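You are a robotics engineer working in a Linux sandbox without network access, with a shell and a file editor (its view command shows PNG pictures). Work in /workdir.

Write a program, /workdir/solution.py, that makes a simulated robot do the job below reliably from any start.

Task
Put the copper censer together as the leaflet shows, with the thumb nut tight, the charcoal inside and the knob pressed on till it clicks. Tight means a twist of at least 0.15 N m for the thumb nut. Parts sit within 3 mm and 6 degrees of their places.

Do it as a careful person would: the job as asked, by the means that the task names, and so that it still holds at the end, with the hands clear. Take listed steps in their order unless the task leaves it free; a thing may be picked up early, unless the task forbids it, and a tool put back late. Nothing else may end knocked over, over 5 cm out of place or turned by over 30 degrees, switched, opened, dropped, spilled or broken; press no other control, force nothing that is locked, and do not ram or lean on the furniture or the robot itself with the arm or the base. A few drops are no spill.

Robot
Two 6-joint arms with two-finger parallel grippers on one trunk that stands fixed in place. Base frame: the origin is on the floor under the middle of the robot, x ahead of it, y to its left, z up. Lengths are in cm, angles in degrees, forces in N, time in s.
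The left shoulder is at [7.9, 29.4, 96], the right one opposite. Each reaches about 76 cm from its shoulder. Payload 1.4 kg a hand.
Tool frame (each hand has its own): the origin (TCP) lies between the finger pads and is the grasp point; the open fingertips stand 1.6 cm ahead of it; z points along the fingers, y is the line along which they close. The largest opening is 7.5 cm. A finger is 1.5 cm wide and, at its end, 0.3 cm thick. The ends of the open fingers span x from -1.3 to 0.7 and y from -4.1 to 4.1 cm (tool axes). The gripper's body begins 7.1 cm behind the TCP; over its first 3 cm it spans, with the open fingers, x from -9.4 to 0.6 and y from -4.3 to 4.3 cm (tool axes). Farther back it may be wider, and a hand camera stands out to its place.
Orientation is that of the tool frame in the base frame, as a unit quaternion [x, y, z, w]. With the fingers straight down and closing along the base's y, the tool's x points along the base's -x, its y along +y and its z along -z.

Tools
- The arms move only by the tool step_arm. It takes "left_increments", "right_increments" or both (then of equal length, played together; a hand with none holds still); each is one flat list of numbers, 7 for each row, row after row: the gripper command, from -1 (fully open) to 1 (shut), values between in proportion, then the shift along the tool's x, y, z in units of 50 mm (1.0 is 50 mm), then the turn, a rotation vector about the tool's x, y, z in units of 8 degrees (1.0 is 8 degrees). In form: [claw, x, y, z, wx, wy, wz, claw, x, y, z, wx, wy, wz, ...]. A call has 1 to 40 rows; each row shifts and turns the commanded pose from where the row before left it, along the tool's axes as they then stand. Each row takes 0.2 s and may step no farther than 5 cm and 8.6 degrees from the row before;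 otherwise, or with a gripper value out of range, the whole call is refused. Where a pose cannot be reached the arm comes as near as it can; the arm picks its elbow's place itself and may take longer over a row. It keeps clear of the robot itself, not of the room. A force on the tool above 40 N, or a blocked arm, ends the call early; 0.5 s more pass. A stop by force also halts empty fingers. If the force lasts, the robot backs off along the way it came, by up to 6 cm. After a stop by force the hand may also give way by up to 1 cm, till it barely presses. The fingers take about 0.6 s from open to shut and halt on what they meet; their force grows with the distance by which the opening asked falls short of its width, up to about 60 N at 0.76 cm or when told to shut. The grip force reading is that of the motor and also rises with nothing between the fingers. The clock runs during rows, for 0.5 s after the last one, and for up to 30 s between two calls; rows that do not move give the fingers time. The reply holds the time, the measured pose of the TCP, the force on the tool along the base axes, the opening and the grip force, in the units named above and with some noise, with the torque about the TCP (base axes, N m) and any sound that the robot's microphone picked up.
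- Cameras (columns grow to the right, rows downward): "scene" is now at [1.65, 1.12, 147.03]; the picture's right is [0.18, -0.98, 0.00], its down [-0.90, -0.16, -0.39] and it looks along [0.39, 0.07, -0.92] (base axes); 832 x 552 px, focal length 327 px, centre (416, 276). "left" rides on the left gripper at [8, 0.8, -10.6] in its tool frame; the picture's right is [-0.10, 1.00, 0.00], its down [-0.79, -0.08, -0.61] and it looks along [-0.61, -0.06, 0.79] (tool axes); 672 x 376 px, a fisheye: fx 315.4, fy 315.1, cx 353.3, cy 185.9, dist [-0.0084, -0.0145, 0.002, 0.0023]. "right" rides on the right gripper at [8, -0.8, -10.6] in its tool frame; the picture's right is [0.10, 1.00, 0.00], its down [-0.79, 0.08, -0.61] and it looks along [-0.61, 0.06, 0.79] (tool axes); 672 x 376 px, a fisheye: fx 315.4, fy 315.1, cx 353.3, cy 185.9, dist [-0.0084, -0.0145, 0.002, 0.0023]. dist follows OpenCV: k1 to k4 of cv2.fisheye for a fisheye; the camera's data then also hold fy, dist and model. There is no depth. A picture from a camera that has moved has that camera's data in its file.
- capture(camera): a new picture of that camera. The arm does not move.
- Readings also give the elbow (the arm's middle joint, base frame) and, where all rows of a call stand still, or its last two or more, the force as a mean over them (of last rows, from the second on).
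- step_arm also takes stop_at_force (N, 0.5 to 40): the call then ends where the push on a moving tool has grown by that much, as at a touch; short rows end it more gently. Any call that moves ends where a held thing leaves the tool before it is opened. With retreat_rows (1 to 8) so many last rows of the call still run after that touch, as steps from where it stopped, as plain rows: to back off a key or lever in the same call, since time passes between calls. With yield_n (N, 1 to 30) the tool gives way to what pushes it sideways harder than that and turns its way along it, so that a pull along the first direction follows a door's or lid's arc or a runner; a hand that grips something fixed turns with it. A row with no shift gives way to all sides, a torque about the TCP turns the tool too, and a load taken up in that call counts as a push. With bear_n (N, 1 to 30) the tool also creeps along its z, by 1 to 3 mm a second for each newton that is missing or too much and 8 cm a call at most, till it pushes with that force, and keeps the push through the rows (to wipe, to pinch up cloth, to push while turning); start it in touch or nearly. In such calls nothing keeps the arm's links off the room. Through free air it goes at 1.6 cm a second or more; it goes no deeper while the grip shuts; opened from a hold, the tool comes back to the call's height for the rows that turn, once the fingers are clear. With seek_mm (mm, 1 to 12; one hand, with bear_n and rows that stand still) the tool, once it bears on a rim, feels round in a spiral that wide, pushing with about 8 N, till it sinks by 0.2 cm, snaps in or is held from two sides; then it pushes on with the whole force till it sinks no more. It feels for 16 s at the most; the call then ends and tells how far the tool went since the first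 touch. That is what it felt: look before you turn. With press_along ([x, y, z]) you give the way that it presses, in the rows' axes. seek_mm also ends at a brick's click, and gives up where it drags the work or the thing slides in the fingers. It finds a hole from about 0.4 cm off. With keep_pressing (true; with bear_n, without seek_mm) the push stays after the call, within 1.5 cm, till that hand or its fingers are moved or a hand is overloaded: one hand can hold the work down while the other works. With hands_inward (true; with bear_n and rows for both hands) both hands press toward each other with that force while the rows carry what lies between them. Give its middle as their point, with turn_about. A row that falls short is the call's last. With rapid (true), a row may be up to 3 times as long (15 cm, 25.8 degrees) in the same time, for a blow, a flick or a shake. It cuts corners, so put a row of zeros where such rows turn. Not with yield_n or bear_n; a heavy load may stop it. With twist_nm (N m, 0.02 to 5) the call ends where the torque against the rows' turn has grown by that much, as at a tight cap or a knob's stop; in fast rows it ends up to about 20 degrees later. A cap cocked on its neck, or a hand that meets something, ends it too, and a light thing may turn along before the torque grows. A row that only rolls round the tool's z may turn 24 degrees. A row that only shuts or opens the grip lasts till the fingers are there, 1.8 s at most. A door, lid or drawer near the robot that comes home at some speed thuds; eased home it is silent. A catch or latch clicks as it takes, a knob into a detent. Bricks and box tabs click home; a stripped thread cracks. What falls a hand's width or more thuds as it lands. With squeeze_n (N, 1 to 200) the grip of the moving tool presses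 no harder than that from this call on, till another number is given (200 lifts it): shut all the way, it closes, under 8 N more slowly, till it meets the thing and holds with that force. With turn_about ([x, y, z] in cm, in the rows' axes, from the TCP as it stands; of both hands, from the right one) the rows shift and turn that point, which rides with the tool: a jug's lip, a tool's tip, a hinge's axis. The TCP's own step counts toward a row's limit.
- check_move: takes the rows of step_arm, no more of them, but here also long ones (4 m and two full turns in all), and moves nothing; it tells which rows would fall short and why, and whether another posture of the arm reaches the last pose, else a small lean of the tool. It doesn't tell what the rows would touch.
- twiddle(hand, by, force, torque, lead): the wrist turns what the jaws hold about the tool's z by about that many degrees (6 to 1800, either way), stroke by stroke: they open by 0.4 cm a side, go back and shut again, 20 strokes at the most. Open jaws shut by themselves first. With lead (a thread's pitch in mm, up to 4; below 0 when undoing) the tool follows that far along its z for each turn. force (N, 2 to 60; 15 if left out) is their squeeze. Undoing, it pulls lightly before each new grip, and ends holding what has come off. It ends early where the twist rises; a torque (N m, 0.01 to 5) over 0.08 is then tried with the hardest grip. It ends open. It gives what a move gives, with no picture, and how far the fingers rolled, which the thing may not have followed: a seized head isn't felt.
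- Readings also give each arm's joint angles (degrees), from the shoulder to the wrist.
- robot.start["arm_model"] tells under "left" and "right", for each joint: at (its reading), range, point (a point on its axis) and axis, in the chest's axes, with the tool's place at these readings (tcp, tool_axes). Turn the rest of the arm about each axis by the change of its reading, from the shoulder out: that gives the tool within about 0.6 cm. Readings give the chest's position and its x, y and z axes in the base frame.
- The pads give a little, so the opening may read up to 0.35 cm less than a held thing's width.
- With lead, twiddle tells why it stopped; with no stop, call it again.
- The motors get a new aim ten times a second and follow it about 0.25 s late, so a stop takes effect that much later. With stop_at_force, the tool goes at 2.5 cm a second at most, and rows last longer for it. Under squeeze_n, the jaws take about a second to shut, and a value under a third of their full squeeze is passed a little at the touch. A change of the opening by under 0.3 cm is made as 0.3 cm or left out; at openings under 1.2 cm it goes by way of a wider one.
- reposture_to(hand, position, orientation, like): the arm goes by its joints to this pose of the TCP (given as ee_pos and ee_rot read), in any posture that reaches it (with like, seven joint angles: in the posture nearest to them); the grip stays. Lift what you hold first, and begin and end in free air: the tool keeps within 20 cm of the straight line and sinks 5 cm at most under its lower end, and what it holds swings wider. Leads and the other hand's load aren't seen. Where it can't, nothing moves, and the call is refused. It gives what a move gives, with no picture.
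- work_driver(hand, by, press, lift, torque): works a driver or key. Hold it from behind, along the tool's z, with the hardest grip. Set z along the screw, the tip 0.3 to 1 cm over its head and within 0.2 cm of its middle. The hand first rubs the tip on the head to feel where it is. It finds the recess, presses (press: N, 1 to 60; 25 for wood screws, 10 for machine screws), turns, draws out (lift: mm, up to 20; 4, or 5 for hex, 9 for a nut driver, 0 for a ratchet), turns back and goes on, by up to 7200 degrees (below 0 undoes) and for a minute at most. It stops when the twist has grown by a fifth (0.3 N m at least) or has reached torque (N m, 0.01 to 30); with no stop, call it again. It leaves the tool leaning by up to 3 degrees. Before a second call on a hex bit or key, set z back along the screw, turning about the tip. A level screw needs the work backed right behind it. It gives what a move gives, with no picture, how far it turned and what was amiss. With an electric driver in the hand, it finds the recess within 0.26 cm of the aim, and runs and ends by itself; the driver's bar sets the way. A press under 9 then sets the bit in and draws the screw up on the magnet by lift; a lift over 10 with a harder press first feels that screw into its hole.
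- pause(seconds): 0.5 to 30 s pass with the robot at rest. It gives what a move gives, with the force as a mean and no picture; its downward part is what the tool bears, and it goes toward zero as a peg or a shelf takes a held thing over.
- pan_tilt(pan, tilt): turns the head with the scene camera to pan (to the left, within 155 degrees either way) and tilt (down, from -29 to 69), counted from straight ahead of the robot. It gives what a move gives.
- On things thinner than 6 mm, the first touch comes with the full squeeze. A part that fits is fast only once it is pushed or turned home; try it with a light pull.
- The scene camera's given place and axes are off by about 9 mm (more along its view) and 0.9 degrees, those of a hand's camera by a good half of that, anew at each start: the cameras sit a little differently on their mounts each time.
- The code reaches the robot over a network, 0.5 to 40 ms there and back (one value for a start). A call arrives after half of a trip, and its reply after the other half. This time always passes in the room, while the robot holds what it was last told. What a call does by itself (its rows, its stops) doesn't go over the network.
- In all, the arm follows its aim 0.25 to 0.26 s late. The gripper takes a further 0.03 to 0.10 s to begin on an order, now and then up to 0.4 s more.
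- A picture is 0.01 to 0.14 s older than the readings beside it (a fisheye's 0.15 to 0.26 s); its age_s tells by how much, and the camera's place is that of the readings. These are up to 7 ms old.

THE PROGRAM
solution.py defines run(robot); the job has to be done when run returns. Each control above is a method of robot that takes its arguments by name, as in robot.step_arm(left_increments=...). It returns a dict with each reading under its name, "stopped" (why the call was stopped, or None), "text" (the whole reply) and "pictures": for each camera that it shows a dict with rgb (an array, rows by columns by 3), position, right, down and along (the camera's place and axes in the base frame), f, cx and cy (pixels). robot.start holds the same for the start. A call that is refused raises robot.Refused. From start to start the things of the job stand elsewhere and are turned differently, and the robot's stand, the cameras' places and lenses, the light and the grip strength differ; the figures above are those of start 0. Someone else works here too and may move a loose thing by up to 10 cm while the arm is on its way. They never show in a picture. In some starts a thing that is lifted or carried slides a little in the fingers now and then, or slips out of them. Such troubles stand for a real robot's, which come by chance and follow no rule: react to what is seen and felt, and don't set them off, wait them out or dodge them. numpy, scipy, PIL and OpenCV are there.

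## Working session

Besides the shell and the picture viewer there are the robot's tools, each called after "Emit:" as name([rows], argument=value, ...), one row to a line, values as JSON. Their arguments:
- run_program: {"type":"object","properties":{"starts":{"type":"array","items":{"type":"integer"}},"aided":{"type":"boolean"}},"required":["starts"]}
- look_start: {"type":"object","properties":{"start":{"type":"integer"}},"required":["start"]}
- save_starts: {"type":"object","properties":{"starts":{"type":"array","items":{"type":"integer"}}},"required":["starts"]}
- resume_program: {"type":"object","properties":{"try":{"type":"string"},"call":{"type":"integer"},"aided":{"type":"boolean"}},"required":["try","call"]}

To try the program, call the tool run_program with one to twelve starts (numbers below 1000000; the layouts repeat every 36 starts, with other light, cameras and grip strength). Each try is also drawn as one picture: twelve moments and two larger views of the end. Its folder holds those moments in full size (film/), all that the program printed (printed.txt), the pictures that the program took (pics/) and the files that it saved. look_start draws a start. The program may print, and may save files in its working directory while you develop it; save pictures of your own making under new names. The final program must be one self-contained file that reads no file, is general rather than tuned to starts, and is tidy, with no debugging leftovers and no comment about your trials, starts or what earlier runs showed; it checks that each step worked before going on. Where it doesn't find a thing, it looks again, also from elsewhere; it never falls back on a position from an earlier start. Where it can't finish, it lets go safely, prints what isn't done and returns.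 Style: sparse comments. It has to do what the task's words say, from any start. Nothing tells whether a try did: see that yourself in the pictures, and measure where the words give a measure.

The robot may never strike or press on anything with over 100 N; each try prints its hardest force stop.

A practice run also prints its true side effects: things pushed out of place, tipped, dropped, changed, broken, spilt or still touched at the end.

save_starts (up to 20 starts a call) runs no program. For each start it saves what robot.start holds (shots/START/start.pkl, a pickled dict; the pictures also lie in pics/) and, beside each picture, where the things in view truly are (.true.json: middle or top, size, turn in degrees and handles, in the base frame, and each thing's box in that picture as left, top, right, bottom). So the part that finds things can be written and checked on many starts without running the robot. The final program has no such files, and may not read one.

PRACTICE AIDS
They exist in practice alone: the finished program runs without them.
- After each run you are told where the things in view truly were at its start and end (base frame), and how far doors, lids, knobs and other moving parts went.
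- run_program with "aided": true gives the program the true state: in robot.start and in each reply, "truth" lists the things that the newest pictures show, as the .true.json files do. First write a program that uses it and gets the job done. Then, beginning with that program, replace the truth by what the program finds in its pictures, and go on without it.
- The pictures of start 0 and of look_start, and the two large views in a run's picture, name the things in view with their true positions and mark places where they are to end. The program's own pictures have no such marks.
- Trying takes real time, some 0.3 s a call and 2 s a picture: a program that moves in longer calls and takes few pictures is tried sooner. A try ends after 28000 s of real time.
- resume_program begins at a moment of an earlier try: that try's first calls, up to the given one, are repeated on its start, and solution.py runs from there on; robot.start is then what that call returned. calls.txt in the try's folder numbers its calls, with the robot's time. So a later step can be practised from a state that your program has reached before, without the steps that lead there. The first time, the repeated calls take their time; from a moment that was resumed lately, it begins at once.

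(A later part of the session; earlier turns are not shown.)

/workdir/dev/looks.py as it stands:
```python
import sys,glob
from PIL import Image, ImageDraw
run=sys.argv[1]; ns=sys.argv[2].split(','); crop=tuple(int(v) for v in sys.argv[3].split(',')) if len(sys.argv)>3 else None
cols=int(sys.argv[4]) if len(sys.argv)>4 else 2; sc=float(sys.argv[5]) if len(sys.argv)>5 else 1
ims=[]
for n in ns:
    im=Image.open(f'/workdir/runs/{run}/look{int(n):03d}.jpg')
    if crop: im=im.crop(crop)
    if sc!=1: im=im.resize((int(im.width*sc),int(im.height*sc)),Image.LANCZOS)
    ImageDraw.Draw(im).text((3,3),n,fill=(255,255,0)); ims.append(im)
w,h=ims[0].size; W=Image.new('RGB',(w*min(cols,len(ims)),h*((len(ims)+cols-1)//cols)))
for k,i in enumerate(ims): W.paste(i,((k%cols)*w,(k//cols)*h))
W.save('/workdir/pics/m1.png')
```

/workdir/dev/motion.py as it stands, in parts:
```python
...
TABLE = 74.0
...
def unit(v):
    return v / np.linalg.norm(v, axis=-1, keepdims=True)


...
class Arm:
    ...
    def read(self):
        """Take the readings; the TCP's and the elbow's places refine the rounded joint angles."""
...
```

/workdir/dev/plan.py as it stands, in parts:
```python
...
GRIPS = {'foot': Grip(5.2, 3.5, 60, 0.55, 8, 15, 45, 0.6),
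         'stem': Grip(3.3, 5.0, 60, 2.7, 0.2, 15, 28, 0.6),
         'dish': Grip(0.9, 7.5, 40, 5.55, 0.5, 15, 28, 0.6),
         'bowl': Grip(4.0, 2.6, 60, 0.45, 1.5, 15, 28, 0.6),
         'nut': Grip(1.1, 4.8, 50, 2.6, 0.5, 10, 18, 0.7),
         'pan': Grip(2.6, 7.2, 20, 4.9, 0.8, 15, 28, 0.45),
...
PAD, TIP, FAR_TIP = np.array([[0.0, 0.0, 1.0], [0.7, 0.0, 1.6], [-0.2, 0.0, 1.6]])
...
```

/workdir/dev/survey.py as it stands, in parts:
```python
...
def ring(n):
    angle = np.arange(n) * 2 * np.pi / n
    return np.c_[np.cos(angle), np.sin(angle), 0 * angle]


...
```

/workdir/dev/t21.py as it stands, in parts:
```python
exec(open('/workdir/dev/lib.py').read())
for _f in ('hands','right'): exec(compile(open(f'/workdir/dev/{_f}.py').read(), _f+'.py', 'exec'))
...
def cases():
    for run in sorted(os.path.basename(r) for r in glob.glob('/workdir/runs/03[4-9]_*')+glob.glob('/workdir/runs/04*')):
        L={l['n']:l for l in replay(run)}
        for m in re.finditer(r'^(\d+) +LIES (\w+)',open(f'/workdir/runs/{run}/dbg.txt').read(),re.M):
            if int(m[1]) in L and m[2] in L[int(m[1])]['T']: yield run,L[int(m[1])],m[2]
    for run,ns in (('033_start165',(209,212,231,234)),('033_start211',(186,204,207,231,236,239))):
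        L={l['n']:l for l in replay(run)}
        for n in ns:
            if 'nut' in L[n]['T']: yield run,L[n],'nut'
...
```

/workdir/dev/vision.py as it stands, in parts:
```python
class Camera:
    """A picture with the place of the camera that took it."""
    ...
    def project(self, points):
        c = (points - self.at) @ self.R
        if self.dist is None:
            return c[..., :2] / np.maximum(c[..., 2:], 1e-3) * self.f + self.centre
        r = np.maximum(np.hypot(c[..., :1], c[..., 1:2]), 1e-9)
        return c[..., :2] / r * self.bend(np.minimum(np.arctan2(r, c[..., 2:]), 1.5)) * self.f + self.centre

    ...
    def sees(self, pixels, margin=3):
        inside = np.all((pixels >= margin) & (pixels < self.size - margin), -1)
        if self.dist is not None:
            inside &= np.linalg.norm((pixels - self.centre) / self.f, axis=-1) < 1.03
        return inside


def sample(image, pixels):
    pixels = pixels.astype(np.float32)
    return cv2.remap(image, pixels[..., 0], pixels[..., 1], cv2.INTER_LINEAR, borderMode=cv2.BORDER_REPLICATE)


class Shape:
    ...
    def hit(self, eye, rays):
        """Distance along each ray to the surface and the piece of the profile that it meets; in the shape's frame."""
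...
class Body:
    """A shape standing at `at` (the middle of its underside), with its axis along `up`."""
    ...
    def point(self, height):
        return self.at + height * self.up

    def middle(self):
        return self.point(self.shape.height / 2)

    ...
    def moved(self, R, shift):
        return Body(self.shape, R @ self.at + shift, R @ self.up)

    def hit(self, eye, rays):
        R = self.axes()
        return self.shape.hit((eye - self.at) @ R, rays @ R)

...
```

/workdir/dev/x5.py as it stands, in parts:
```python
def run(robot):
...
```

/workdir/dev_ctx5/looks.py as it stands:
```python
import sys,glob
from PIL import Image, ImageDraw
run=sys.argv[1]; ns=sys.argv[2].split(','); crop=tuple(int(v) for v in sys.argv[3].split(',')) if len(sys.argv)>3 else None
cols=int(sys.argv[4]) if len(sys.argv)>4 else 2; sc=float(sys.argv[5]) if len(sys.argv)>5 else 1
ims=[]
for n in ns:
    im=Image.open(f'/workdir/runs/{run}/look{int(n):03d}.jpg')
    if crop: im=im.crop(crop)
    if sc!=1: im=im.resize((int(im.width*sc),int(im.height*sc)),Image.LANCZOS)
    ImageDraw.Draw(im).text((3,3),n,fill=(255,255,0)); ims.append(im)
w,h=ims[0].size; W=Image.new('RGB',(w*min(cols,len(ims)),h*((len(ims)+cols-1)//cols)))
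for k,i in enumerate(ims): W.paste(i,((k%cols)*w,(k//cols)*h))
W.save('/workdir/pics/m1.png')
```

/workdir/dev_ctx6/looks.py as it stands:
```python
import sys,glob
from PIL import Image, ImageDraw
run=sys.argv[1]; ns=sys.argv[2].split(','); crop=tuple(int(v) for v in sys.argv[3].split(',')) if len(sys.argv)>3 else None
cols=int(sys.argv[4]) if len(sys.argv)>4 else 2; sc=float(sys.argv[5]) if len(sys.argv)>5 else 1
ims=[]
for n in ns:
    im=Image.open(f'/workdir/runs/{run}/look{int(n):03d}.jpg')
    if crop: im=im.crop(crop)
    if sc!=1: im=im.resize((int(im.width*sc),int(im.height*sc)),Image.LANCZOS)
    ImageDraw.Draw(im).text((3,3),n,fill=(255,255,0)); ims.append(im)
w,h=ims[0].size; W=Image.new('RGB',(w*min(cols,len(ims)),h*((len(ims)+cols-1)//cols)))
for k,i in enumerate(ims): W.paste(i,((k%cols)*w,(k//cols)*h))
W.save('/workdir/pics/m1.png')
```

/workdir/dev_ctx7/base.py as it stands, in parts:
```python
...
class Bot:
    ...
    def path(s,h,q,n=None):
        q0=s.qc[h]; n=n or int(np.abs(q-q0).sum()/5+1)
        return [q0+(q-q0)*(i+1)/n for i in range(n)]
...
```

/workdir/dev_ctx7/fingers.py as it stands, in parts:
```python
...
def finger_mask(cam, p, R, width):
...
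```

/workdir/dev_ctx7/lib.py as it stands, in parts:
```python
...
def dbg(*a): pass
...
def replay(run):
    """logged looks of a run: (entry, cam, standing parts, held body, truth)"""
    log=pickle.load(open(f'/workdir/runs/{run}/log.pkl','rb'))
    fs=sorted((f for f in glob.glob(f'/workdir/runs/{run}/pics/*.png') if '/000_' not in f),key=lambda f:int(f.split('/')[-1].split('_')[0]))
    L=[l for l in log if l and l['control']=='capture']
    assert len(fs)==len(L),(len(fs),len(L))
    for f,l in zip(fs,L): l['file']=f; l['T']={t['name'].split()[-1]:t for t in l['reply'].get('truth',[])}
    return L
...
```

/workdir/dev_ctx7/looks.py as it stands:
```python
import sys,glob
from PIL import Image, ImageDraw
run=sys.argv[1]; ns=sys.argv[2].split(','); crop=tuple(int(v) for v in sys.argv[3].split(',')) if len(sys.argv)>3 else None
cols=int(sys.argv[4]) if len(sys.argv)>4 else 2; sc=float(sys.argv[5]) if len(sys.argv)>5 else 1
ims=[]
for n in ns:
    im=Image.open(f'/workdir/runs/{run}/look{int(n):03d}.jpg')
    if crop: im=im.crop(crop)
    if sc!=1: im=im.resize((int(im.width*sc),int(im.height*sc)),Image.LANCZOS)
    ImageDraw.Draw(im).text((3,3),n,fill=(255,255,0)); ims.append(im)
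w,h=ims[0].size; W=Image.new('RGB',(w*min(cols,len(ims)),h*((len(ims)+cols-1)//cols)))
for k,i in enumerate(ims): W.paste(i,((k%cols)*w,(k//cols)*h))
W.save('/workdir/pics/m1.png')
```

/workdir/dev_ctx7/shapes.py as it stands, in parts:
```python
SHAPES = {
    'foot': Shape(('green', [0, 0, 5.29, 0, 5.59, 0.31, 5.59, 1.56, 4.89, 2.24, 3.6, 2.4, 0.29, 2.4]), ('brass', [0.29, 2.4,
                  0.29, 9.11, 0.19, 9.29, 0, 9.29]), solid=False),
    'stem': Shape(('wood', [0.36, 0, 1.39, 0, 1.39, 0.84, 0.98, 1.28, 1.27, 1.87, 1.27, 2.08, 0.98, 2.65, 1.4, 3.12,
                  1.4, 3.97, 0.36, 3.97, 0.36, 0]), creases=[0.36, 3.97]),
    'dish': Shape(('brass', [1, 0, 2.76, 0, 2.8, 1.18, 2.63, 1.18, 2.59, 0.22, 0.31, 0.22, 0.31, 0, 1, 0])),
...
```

```bash
cd /workdir; cat > dev/t27.py <<'E'
exec(open('/workdir/dev/lib.py').read())
from multiprocessing import Pool
def in_plain_view(cam, body, others):
    X = np.vstack([body.middle(), body.middle() + ring(8) * (body.shape.radius + 0.5)])
    uv, far = cam.project(X), np.linalg.norm(X - cam.at, axis=1)
    free = cam.sees(uv, 10) & (sample(cam.hidden, uv[None])[0] < 0.5)
    for other in others:
        free &= other.hit(cam.at, unit(X - cam.at))[0] > far
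    return free.mean()
def one(run):
    out=[]; lines={}
    for ln in open(f'/workdir/runs/{run}/dbg.txt'):
        w=ln.split()
        if len(w)>3 and w[1]=='search': lines[int(w[0]),w[2]]=w[3]
    for l in replay(run):
        if 'look' not in l: continue
        k=l['look']; cam=Camera(dict(json.load(open(l['file'][:-4]+'.json')),rgb=np.zeros((376,672,3)))); cam.at,cam.R=k['at'],k['R']
        cam.hidden=finger_mask(cam,k['p'],k['Rt'],k['w'])
        P={n:Body(SHAPES[n],*v) for n,v in k['bodies'].items()}
        H=[Body(SHAPES[k['load']],*k['held'])] if k['load'] else []
        for n,b in P.items():
            s=lines.get((l['n'],n))
            if s in (None,'None') or b.at[2]>TABLE+.5 or n=='foot': continue
            v=in_plain_view(cam,b,[o for o in P.values() if o is not b]+H)
            t=l['T'].get(n); d=np.linalg.norm(b.middle()[:2]-t['centre'][:2]) if t else -1
            out.append((run[-3:],l['n'],n,round(v,2),float(s),round(float(d),1),round(float(np.linalg.norm(b.middle()-cam.at))),n in k['seen']))
    return out
R=sorted(os.path.basename(r) for r in glob.glob('/workdir/runs/03[13]_*'))
A=sum(Pool(2).map(one,R),[])
print(len(A))
for lo,hi in ((.99,2),(.75,.99),(.5,.75),(0,.5)):
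    S=np.array([a[4] for a in A if lo<=a[3]<hi and 0<=a[5]<2.5]); print(lo,len(S),[(t,int((S<t).sum())) for t in (.1,.2,.3,.4,.5)])
print([a for a in A if a[3]>.75 and a[4]<.3 and 0<=a[5]<2.5][:40])
print([a for a in A if a[5]>3.5 or a[5]<0 and a[3]>.75][:70])
E
python3 dev/t27.py
```

```text
7382
0.99 3910 [(0.1, 0), (0.2, 0), (0.3, 0), (0.4, 1), (0.5, 7)]
0.75 750 [(0.1, 0), (0.2, 0), (0.3, 0), (0.4, 0), (0.5, 0)]
0.5 928 [(0.1, 0), (0.2, 0), (0.3, 0), (0.4, 1), (0.5, 6)]
0 1739 [(0.1, 246), (0.2, 333), (0.3, 403), (0.4, 460), (0.5, 530)]
[]
[('118', 201, 'nut', np.float64(1.0), 0.0, 8.6, 17, False), ('119', 481, 'pan', np.float64(1.0), 0.11, 6.1, 19, False), ('119', 764, 'disc', np.float64(1.0), 0.39, 10.6, 18, False), ('121', 74, 'stem', np.float64(1.0), 0.0, 7.9, 19, False), ('122', 74, 'stem', np.float64(1.0), 0.0, 9.3, 19, False), ('159', 46, 'bowl', np.float64(0.33), 0.03, 8.2, 18, False), ('159', 50, 'bowl', np.float64(0.44), 0.0, 8.2, 16, False), ('159', 53, 'bowl', np.float64(0.44), 0.01, 8.2, 15, False), ('159', 57, 'bowl', np.float64(0.44), 0.0, 8.2, 16, False), ('159', 102, 'bowl', np.float64(0.67), 0.03, 8.2, 25, False), ('159', 105, 'bowl', np.float64(0.56), 0.08, 7.7, 24, False), ('159', 108, 'bowl', np.float64(0.56), 0.11, 7.4, 24, False), ('159', 120, 'bowl', np.float64(0.78), 0.0, 7.7, 23, False), ('159', 164, 'dish', np.float64(1.0), 0.0, 12.0, 18, False), ('159', 188, 'dish', np.float64(1.0), 0.0, 11.9, 18, False), ('159', 213, 'dish', np.float64(1.0), 0.0, 12.4, 18, False), ('159', 237, 'dish', np.float64(1.0), 0.0, 12.4, 18, False), ('168', 569, 'knob', np.float64(1.0), 0.0, 8.2, 17, False), ('172', 11, 'nut', np.float64(0.44), 0.68, 3.9, 46, True), ('172', 35, 'nut', np.float64(0.56), 0.93, 4.1, 19, True), ('172', 46, 'nut', np.float64(0.89), 0.95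, 4.4, 22, True), ('172', 49, 'nut', np.float64(0.78), 1.0, 4.4, 19, True), ('172', 52, 'nut', np.float64(0.78), 1.0, 4.5, 18, True), ('172', 60, 'nut', np.float64(0.78), 1.0, 4.6, 19, True), ('172', 104, 'nut', np.float64(0.78), 1.0, 4.5, 15, True), ('172', 107, 'nut', np.float64(0.78), 1.0, 4.5, 14, True), ('172', 111, 'nut', np.float64(0.33), 0.99, 4.5, 15, False), ('172', 125, 'nut', np.float64(0.22), 0.0, 4.5, 22, False), ('172', 133, 'nut', np.float64(0.22), 0.0, 4.5, 21, False), ('172', 185, 'nut', np.float64(1.0), 0.08, 4.5, 17, False), ('190', 533, 'knob', np.float64(1.0), 0.0, 10.4, 18, False), ('211', 231, 'nut', np.float64(1.0), 0.98, -1.0, 17, True), ('211', 231, 'disc', np.float64(1.0), 1.0, -1.0, 24, True), ('211', 231, 'lid', np.float64(0.89), 0.95, -1.0, 32, True), ('211', 236, 'nut', np.float64(1.0), 1.0, -1.0, 18, True), ('211', 236, 'knob', np.float64(1.0), 0.97, -1.0, 32, True), ('211', 239, 'nut', np.float64(1.0), 1.0, -1.0, 16, True), ('211', 239, 'knob', np.float64(1.0), 0.97, -1.0, 31, True), ('211', 242, 'nut', np.float64(1.0), 0.99, -1.0, 15, True), ('211', 242, 'knob', np.float64(1.0), 0.98, -1.0, 30, True), ('213', 151, 'bowl', np.float64(0.89), 0.1, 6.3, 19, False)]
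```

```bash
cd /workdir; grep -e LOOK -e found -e bounds runs/033_start172/dbg.txt | sed -n 1,22p | cut -c1-330; python3 dev/looks.py 033_start172 11,46,185,111
```

```text
4 found foot [45.45  3.25 74.  ] [-0.05  0.25]
4 found lid [ 48.38 -21.33  74.  ] [ 0.28 -0.53]
4 found bowl [58.45 23.75 74.  ] [-0.35  0.05]
4 found dish [47.06 22.29 74.  ] [-0.34 -0.21]
4 found pan [62.13  1.68 74.  ] [-0.07 -0.02]
4 found stem [48.33 30.49 74.  ] [-0.47 -0.21]
4 found disc [54.65 -9.87 74.  ] [-0.15 -0.27]
4 found nut [47.71 16.   74.  ] [-0.39 -0.2 ]
4 found knob [61.52  8.46 74.  ] [-0.28 -0.24]
7 LOOK left p [39.86 10.31 92.62] shift [-0.05  0.11 -0.22] twist [ 2.22  0.07 -0.23] foot[ 0.   -0.41] stem[-0.56 -0.28] dish[-0.35 -0.3 ] bowl[-0.45 -0.07] nut[-0.25 -0.36] pan[ 0.05 -0.07] disc[ 0.17 -0.31] lid[ 0.41 -0.5 ] 
11 LOOK right p [40.14 -8.8  92.64] shift [ 0.06 -1.15 -0.15] twist [ 0.38 -1.68 -1.41] foot[ 0.18 -0.8 ] dish[ 0.21 -0.85] nut[-1.44  3.58] pan[ 0.45 -0.78] disc[ 0.29 -0.97] lid[ 0.24 -1.01] knob[ 0.35 -0.81] 
11 bounds (np.float64(36.72492422453116), array([-26.84,  31.32]), array([ 69.72, -18.09,  29.91])) [ 0.22 -0.57  0.  ]
15 LOOK left p [45.69  1.88 88.28] shift [ 0.29 -0.08 -0.32] twist [ 2.32  0.27 -0.55] foot[ 0.09 -0.8 ] bowl[-0.19 -0.52] pan[ 0.16 -0.55] disc[ 0.22 -0.79] lid[ 0.39 -0.93] knob[ 0.01 -0.62] 
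18 LOOK left p [45.44  2.48 85.22] shift [ 0.18 -0.21 -0.53] twist [ 2.42  0.18 -0.8 ] foot[ 0.19 -0.69] bowl[-0.1  -0.34] pan[ 0.29 -0.39] disc[ 0.36 -0.64] lid[ 0.56 -0.78] knob[ 0.11 -0.45] 
22 LOOK left p [45.41  2.56 80.02] shift [ 0.23 -0.16 -0.38] twist [ 2.09  0.16 -0.69] foot[ 0.11 -0.73] pan[ 0.18 -0.47] disc[ 0.31 -0.73] lid[ 0.5  -0.94] knob[-0.02 -0.54] 
27 LOOK left p [45.82  2.27 83.75] shift [ 0.18 -0.2  -0.54] twist [ 3.1   0.03 -0.64] bowl[ 0.04 -0.27] pan[ 0.28 -0.41] disc[ 0.37 -0.68] lid[ 0.57 -0.91] knob[ 0.13 -0.46] held foot at [46.21  2.04 77.72] up [-1.2   0.51] tilt 1.3/2 err [ 0.11 -0.72  0.17]
31 LOOK left p [43.46  5.08 82.17] shift [ 0.17 -0.22 -0.53] twist [ 2.77 -0.02 -0.77] dish[ 0.06 -0.47] bowl[ 0.03 -0.33] pan[ 0.38 -0.41] lid[ 0.67 -0.88] knob[ 0.22 -0.46] held foot at [43.75  4.91 76.14] up [-0.21  0.08] tilt 0.2/0 err [ 0.13 -0.68  0.09]
35 LOOK left p [43.54  4.96 80.07] shift [ 0.16 -0.25 -0.41] twist [ 2.33  0.06 -0.61] dish[-0.08 -0.6 ] bowl[-0.15 -0.39] nut[-0.89  3.96] pan[ 0.31 -0.44] lid[ 0.61 -0.9 ] knob[ 0.11 -0.5 ] held foot at [43.88  4.76 74.04] up [-0.67  0.28] tilt 0.7/1 err [ 0.02 -0.71 -0.01]
43 LOOK left p [43.78  4.78 85.41] shift [ 0.18 -0.23 -0.5 ] twist [ 2.35  0.14 -0.58] foot[ 0.07 -0.78] dish[-0.1 -0.6] bowl[-0.17 -0.45] pan[ 0.26 -0.48] lid[ 0.54 -0.86] knob[ 0.08 -0.54] 
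46 LOOK left p [47.75 30.46 83.46] shift [-0.09 -0.55 -0.2 ] twist [ 2.21 -0.78 -0.94] stem[-0.17 -0.37] dish[-0.01 -0.4 ] bowl[-0.11 -0.25] nut[-0.6  4.4] pan[ 0.24 -0.38] knob[ 0.09 -0.44] 
49 LOOK left p [48.31 30.49 80.23] shift [-0.1  -0.46 -0.17] twist [ 2.12 -0.74 -0.78] stem[-0.18 -0.46] dish[-0.   -0.51] bowl[-0.12 -0.33] nut[-0.69  4.38] pan[ 0.28 -0.54] disc[ 0.3  -0.82] knob[ 0.13 -0.58] 
52 LOOK left p [48.5  30.49 78.43] shift [-0.09 -0.45 -0.18] twist [ 2.12 -0.52 -0.85] stem[-0.2  -0.45] dish[-0.   -0.52] nut[-0.87  4.44] pan[ 0.34 -0.6 ] knob[ 0.17 -0.61] 
```

View /workdir/pics/m1.png

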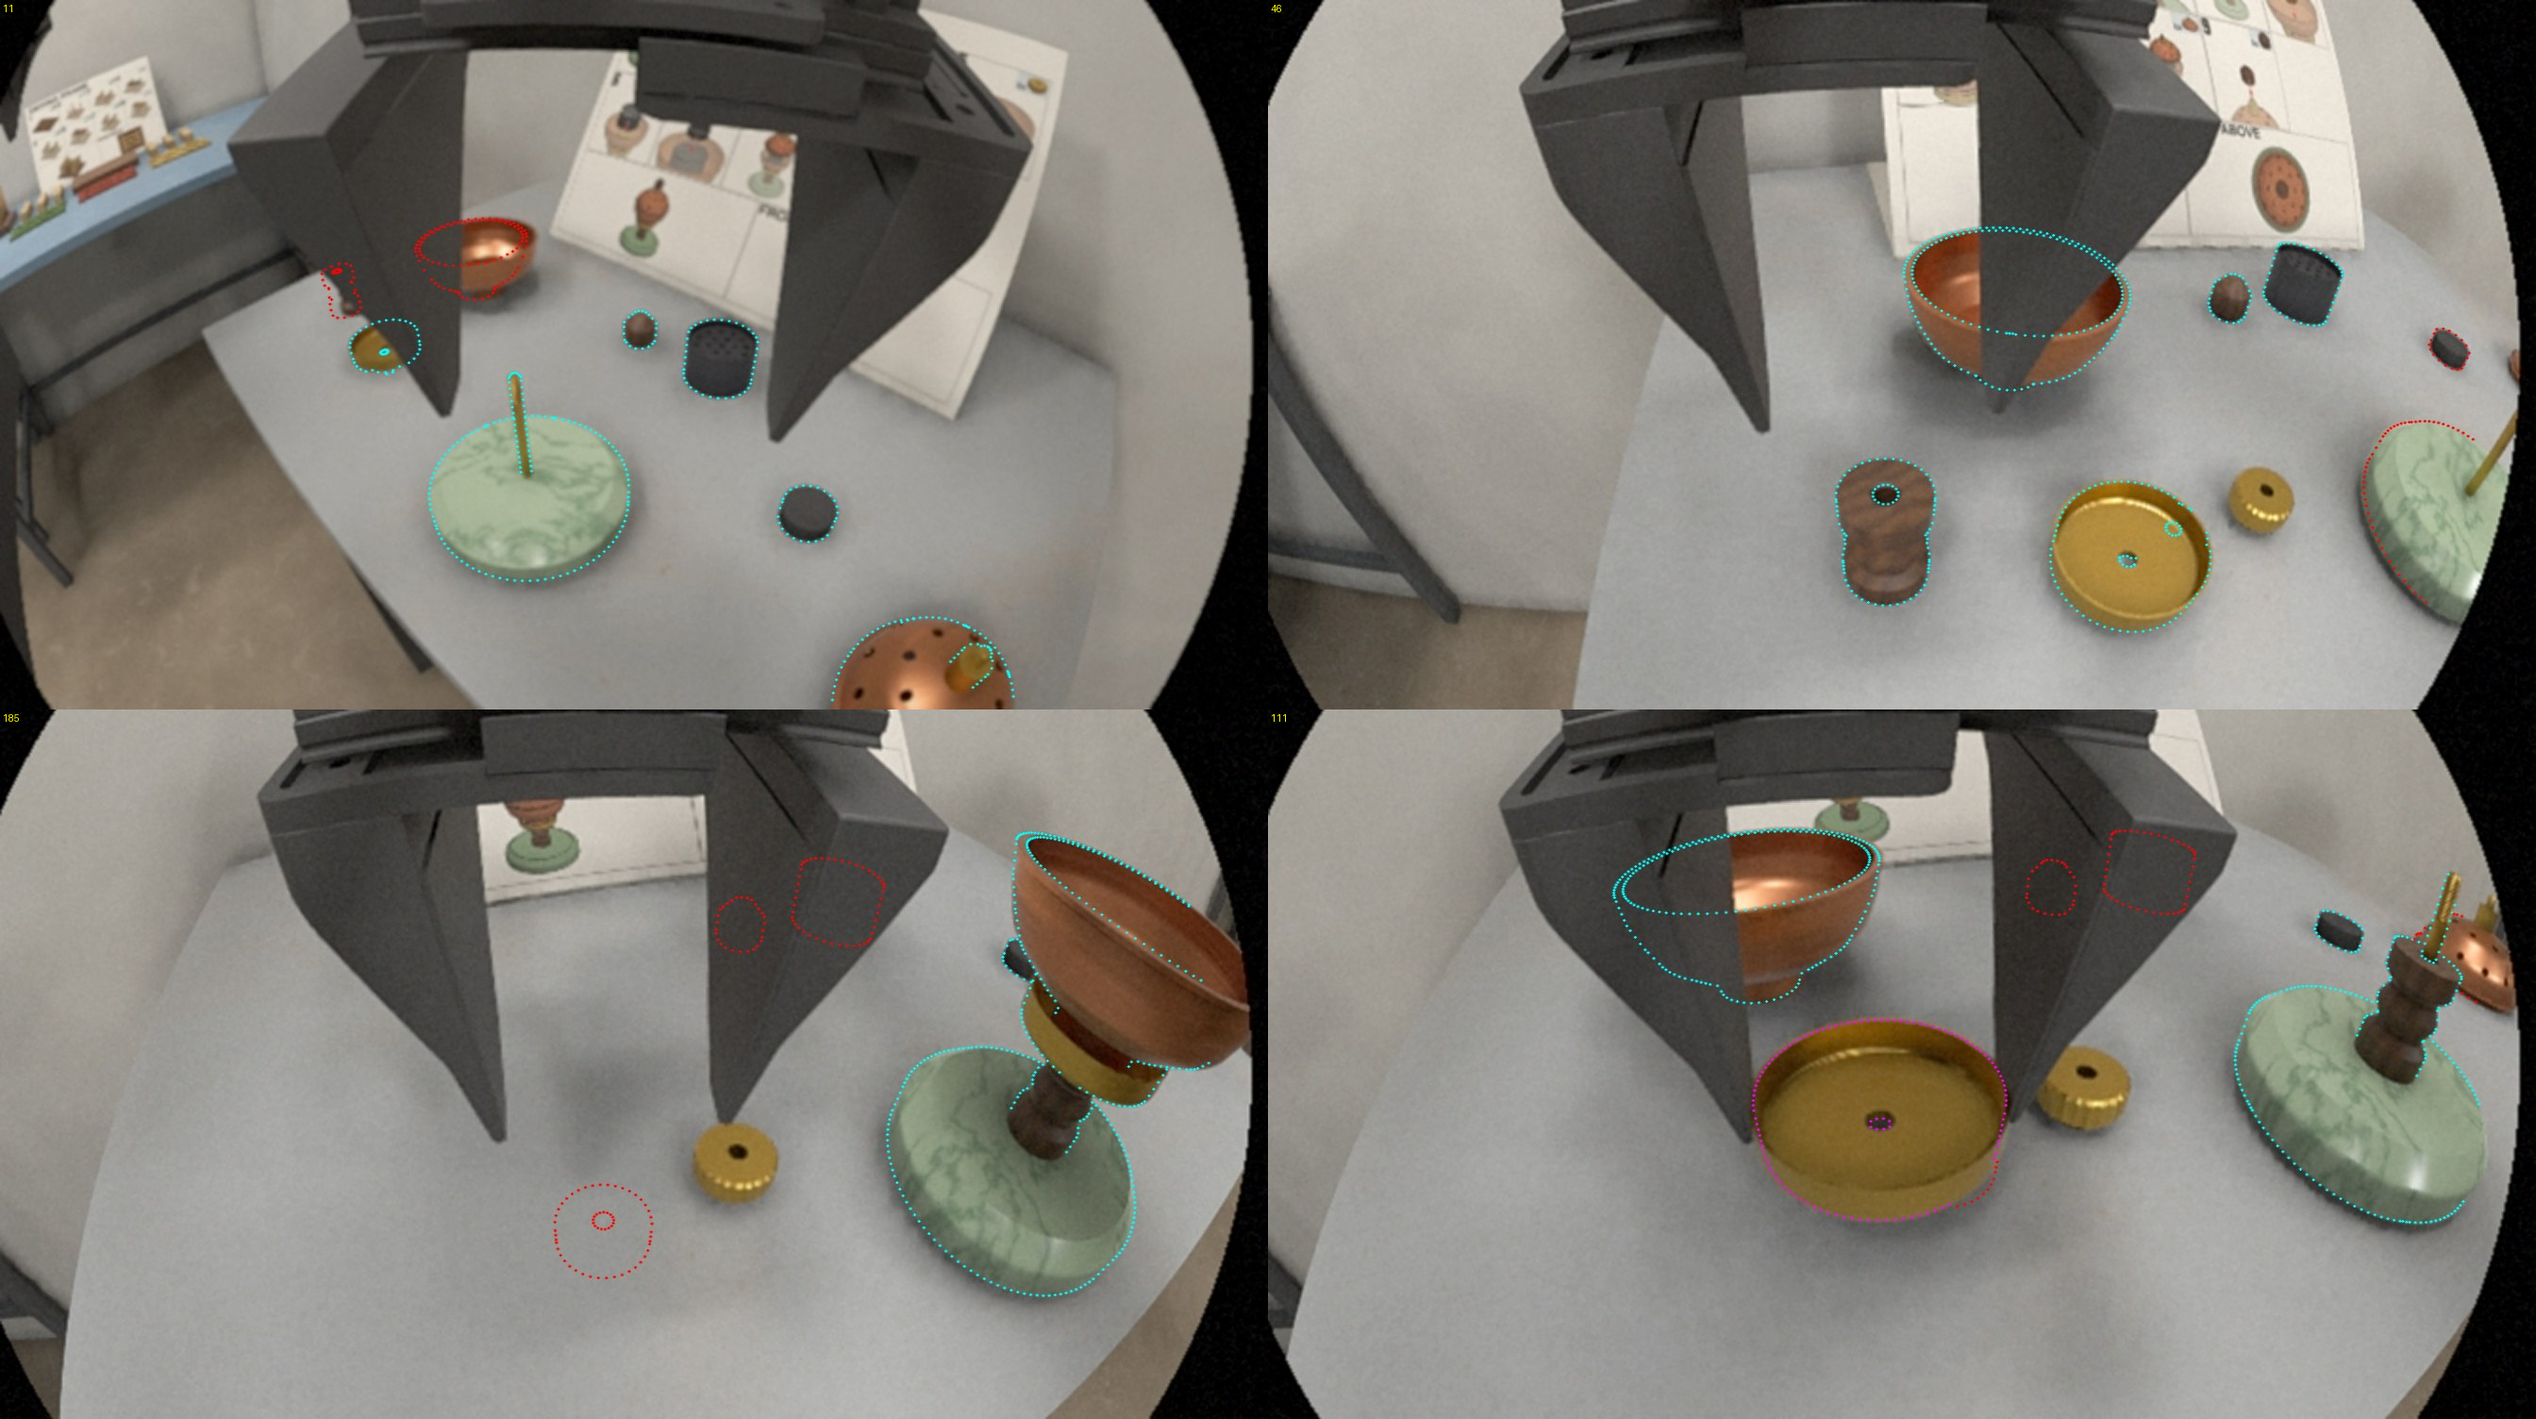

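```bash
cd /workdir; sed -i 's/for lo,hi in .*/for lo,hi in ((.4,.5),(.3,.4),(.2,.3)):/; $d' dev/t27.py; sed -i '$d' dev/t27.py; echo "print([a for a in A if a[3]>.3 and a[4]<.2 and 0<=a[5]<2.5][:40])" >> dev/t27.py; python3 dev/t27.py | sed 's/np.float64//g'; grep -h -e '   miss' runs/03[13]*/dbg.txt | sed 's/.*\[//; s/\]//' | awk 'NR%2==0{printf "%.2f %.2f\n", sqrt($1*$1+$2*$2), $3}' > /tmp/m.txt; sort -n /tmp/m.txt | tail -8 | tr '\n' ';'; echo; sort -k2 -n /tmp/m.txt | (head -5; tail -8) | tr '\n' ';'; wc -l /tmp/m.txt; grep -h '   width' runs/03[13]*/dbg.txt | sed 's/.*\[//; s/\]//' | awk '{printf "%.2f %.2f\n", sqrt($1*$1+$2*$2), $3}' | sort -n | tail -8 | tr '\n' ';'
```

```text
7382
0.4 424 [(0.1, 2), (0.2, 3), (0.3, 4), (0.4, 9), (0.5, 12)]
0.3 541 [(0.1, 2), (0.2, 3), (0.3, 15), (0.4, 26), (0.5, 47)]
0.2 311 [(0.1, 14), (0.2, 28), (0.3, 38), (0.4, 58), (0.5, 89)]
[('124', 25, 'bowl', (0.44), 0.17, 0.2, 30, False), ('124', 167, 'nut', (0.44), 0.0, 0.2, 36, False), ('159', 105, 'nut', (0.44), 0.0, 1.1, 33, False), ('165', 247, 'knob', (0.33), 0.09, 0.9, 45, False), ('165', 278, 'knob', (0.33), 0.15, 0.9, 45, False), ('209', 110, 'bowl', (0.33), 0.06, 0.5, 39, False)]
0.17 0.01;0.18 0.05;0.18 0.20;0.20 0.12;0.20 0.36;0.21 0.19;0.55 0.70;0.73 0.76;
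0.16 -0.53;0.10 -0.25;0.13 -0.25;0.05 -0.24;0.04 -0.22;259 /tmp/m.txt
0.26 -0.48;0.27 0.29;0.28 0.15;0.28 1.54;0.29 -0.44;0.31 0.74;0.56 0.72;0.97 0.65;
```

```bash
cd /workdir; cat > dev/t28.py <<'E'
exec(open('/workdir/dev/lib.py').read())
R=sorted(os.path.basename(r) for r in glob.glob('/workdir/runs/03[1-3]_*'))
for run in R:
    try: L=replay(run)
    except Exception as e: continue
    cur=None; out=[]
    for l in L:
        if 'look' not in l: continue
        k=l['look']
        if not k['load']: cur=None; continue
        n=k['load']; b=Body(SHAPES[n],*k['held']).moved(k['Rt'].T,-k['Rt'].T@k['p'])
        pt=b.point(GRIPS[n].height)-PAD; lean=np.degrees(np.arctan2(b.up[0],-b.up[2])); bank=np.degrees(np.arcsin(b.up[1]))
        if cur is None or cur[0]!=n: cur=[n,pt,lean,bank,False]
        d=pt-(cur[1] if n=='bowl' else 0)
        if not cur[4] and (np.linalg.norm(d)>.45 or abs(lean-cur[2])>5 or abs(bank-cur[3])>5):
            cur[4]=True; out.append(f"{l['n']}:{n} {d} dl{lean-cur[2]:.0f} db{bank-cur[3]:.0f} z{k['held'][0][2]-TABLE:.0f}")
    if out: print(run,' | '.join(out))
E
python3 dev/t28.py
```

```text
031_start110 169:bowl [-0.01 -0.   -0.21] dl0 db6 z11
031_start112 407:pan [-0.43  0.   -0.38] dl0 db0 z3
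031_start113 196:bowl [ 0.22  0.3  -0.42] dl-1 db3 z7 | 349:pan [0.35 0.01 0.77] dl0 db0 z3 | 490:knob [-0.04  0.   -0.46] dl2 db0 z19
031_start114 380:pan [-0.05 -0.02  0.22] dl5 db-0 z8 | 564:lid [-0.    0.02  0.04] dl5 db0 z13 | 607:knob [ 0.06  0.01 -0.46] dl1 db-0 z22
031_start117 174:bowl [ 0.17 -0.04 -0.39] dl0 db5 z7
031_start119 156:bowl [-0.01 -0.52 -0.51] dl2 db5 z14 | 592:disc [-0.41 -0.04 -0.36] dl0 db0 z2
031_start121 528:disc [-0.24  0.01 -0.39] dl0 db0 z4 | 644:knob [ 0.71 -0.    0.39] dl0 db0 z2
031_start124 167:bowl [ 0.31 -0.78  0.05] dl1 db4 z13 | 522:knob [-0.27 -0.03 -0.61] dl0 db0 z2 | 593:knob [-0.17 -0.01 -0.4 ] dl-9 db4 z17
031_start128 490:disc [-0.1   0.18 -0.15] dl-14 db0 z12
031_start139 173:dish [0.3  0.01 0.38] dl-0 db-1 z8
032_start152 53:pan [-0.06  0.05  0.6 ] dl2 db-0 z1
032_start156 354:pan [-0.49  0.07  0.66] dl-1 db0 z8 | 400:pan [0.16 0.03 0.47] dl0 db0 z10
032_start159 388:pan [-0.83 -0.04  0.65] dl-1 db-2 z8 | 468:pan [-0.2   0.09  0.19] dl7 db3 z8 | 522:disc [-0.58  0.1   0.31] dl-16 db0 z11
032_start163 112:dish [ 0.11 -0.06 -0.43] dl-1 db-1 z6 | 355:pan [-0.66  0.04  0.98] dl2 db-3 z8 | 457:disc [-0.18 -0.03 -0.38] dl-12 db0 z12
032_start165 374:pan [-0.75 -0.03  0.7 ] dl2 db-5 z8 | 457:pan [-0.03 -0.16  0.43] dl5 db-8 z8 | 521:pan [-0.74  0.1   0.99] dl4 db2 z8 | 618:pan [-0.85  0.05  0.89] dl2 db-1 z8 | 694:pan [-0.73  0.13  1.2 ] dl2 db4 z8
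032_start166 172:bowl [-0.36  0.55  0.61] dl2 db0 z8 | 446:pan [-0.47  0.1   0.78] dl-2 db1 z8 | 553:pan [-0.53  0.08  0.25] dl-1 db0 z8 | 643:pan [-0.48  0.12  0.82] dl-2 db1 z8
032_start167 316:pan [-0.33 -0.08  0.54] dl8 db-4 z9 | 430:pan [-0.64  0.02  0.59] dl-2 db1 z8
032_start168 118:dish [ 0.3  -0.01 -0.34] dl-1 db0 z10 | 163:bowl [-0.24 -0.37  0.23] dl-0 db-1 z9 | 425:pan [-0.94  0.06  1.35] dl2 db2 z8 | 561:pan [-0.91  0.06  1.02] dl-4 db1 z8 | 640:pan [-0.64 -0.04  0.68] dl1 db-4 z8 | 717:pan [-0.7   0.06  0.6 ] dl-0 db-1 z8 | 800:pan [ 0.03  0.   -0.1 ] dl6 db-3 z9 | 888:pan [ 0.07 -0.01  0.52] dl-2 db2 z2 | 929:pan [-0.07  0.03  0.47] dl0 db1 z8 | 1076:pan [-0.77  0.03  0.98] dl-4 db0 z8 | 1161:pan [ 0.35 -0.09 -0.16] dl11 db-5 z9 | 1237:pan [-0.75  0.04  0.82] dl-4 db-1 z8 | 1393:pan [-0.7   0.05  0.63] dl-2 db1 z8 | 1460:pan [-0.61  0.01  0.48] dl-3 db-1 z8 | 1509:pan [-0.69  0.06  0.99] dl-0 db1 z8 | 1583:pan [0.39 0.01 0.05] dl13 db0 z9 | 1652:disc [-0.35 -0.09 -0.38] dl-12 db-1 z12 | 1766:disc [-0.31  0.15  0.28] dl-3 db6 z13
032_start170 138:dish [-0.06 -0.03 -0.64] dl-1 db-0 z6 | 388:pan [-0.26  0.02  0.48] dl-0 db0 z8 | 517:disc [-0.34 -0.11  0.46] dl7 db-5 z12
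032_start171 370:pan [-0.47 -0.05  0.52] dl-1 db0 z8 | 412:pan [-0.5  -0.06  0.24] dl-2 db-3 z8 | 505:pan [-0.34  0.07  0.44] dl1 db1 z8 | 563:pan [-0.47 -0.07  0.5 ] dl-1 db-0 z8 | 640:pan [-0.22  0.03  0.5 ] dl1 db-1 z8 | 757:disc [-0.23 -0.03 -0.4 ] dl0 db0 z2
032_start172 439:pan [-0.57 -0.04  0.15] dl-1 db-0 z8 | 490:pan [-1.16 -0.1   0.63] dl-5 db-0 z8 | 578:pan [-0.56 -0.05  0.49] dl-2 db0 z8 | 669:disc [-0.16  0.12 -0.21] dl-15 db2 z12 | 764:disc [-0.5   0.02 -0.01] dl1 db-0 z11
033_start156 455:lid [0.26 0.04 0.84] dl1 db-1 z13
033_start159 120:dish [ 1.63 -0.03 -0.09] dl0 db0 z2
033_start165 168:bowl [-0.02 -0.01 -0.41] dl0 db8 z11 | 456:nut [-0.65 -0.02  0.93] dl-5 db4 z10 | 526:nut [-0.8  -0.    0.86] dl-3 db4 z9 | 766:nut [-0.97  0.06  1.  ] dl-3 db3 z9
033_start168 174:bowl [-0.15 -0.61  0.05] dl2 db4 z7 | 461:disc [0.52 0.01 0.4 ] dl0 db0 z3 | 553:lid [0.22 0.01 0.66] dl1 db-1 z12
033_start179 32:foot [ 0.11 -0.02  0.56] dl-0 db-0 z2 | 370:disc [0.23 0.01 0.49] dl-1 db-0 z14
033_start187 315:nut [ 0.43 -0.07 -0.44] dl2 db4 z11
033_start190 185:bowl [-0.04  0.1  -0.21] dl1 db-6 z14
033_start211 303:nut [-1.15 -0.1   1.17] dl-2 db-4 z9 | 525:nut [-0.84 -0.04  1.12] dl-4 db2 z10 | 873:nut [-1.39 -0.03  1.4 ] dl-1 db1 z10 | 1076:nut [-0.35  0.02  0.44] dl-5 db-3 z10 | 1332:nut [-0.81 -0.12  0.92] dl-3 db2 z10
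033_start213 466:disc [-0.47  0.02 -0.31] dl0 db0 z2
```

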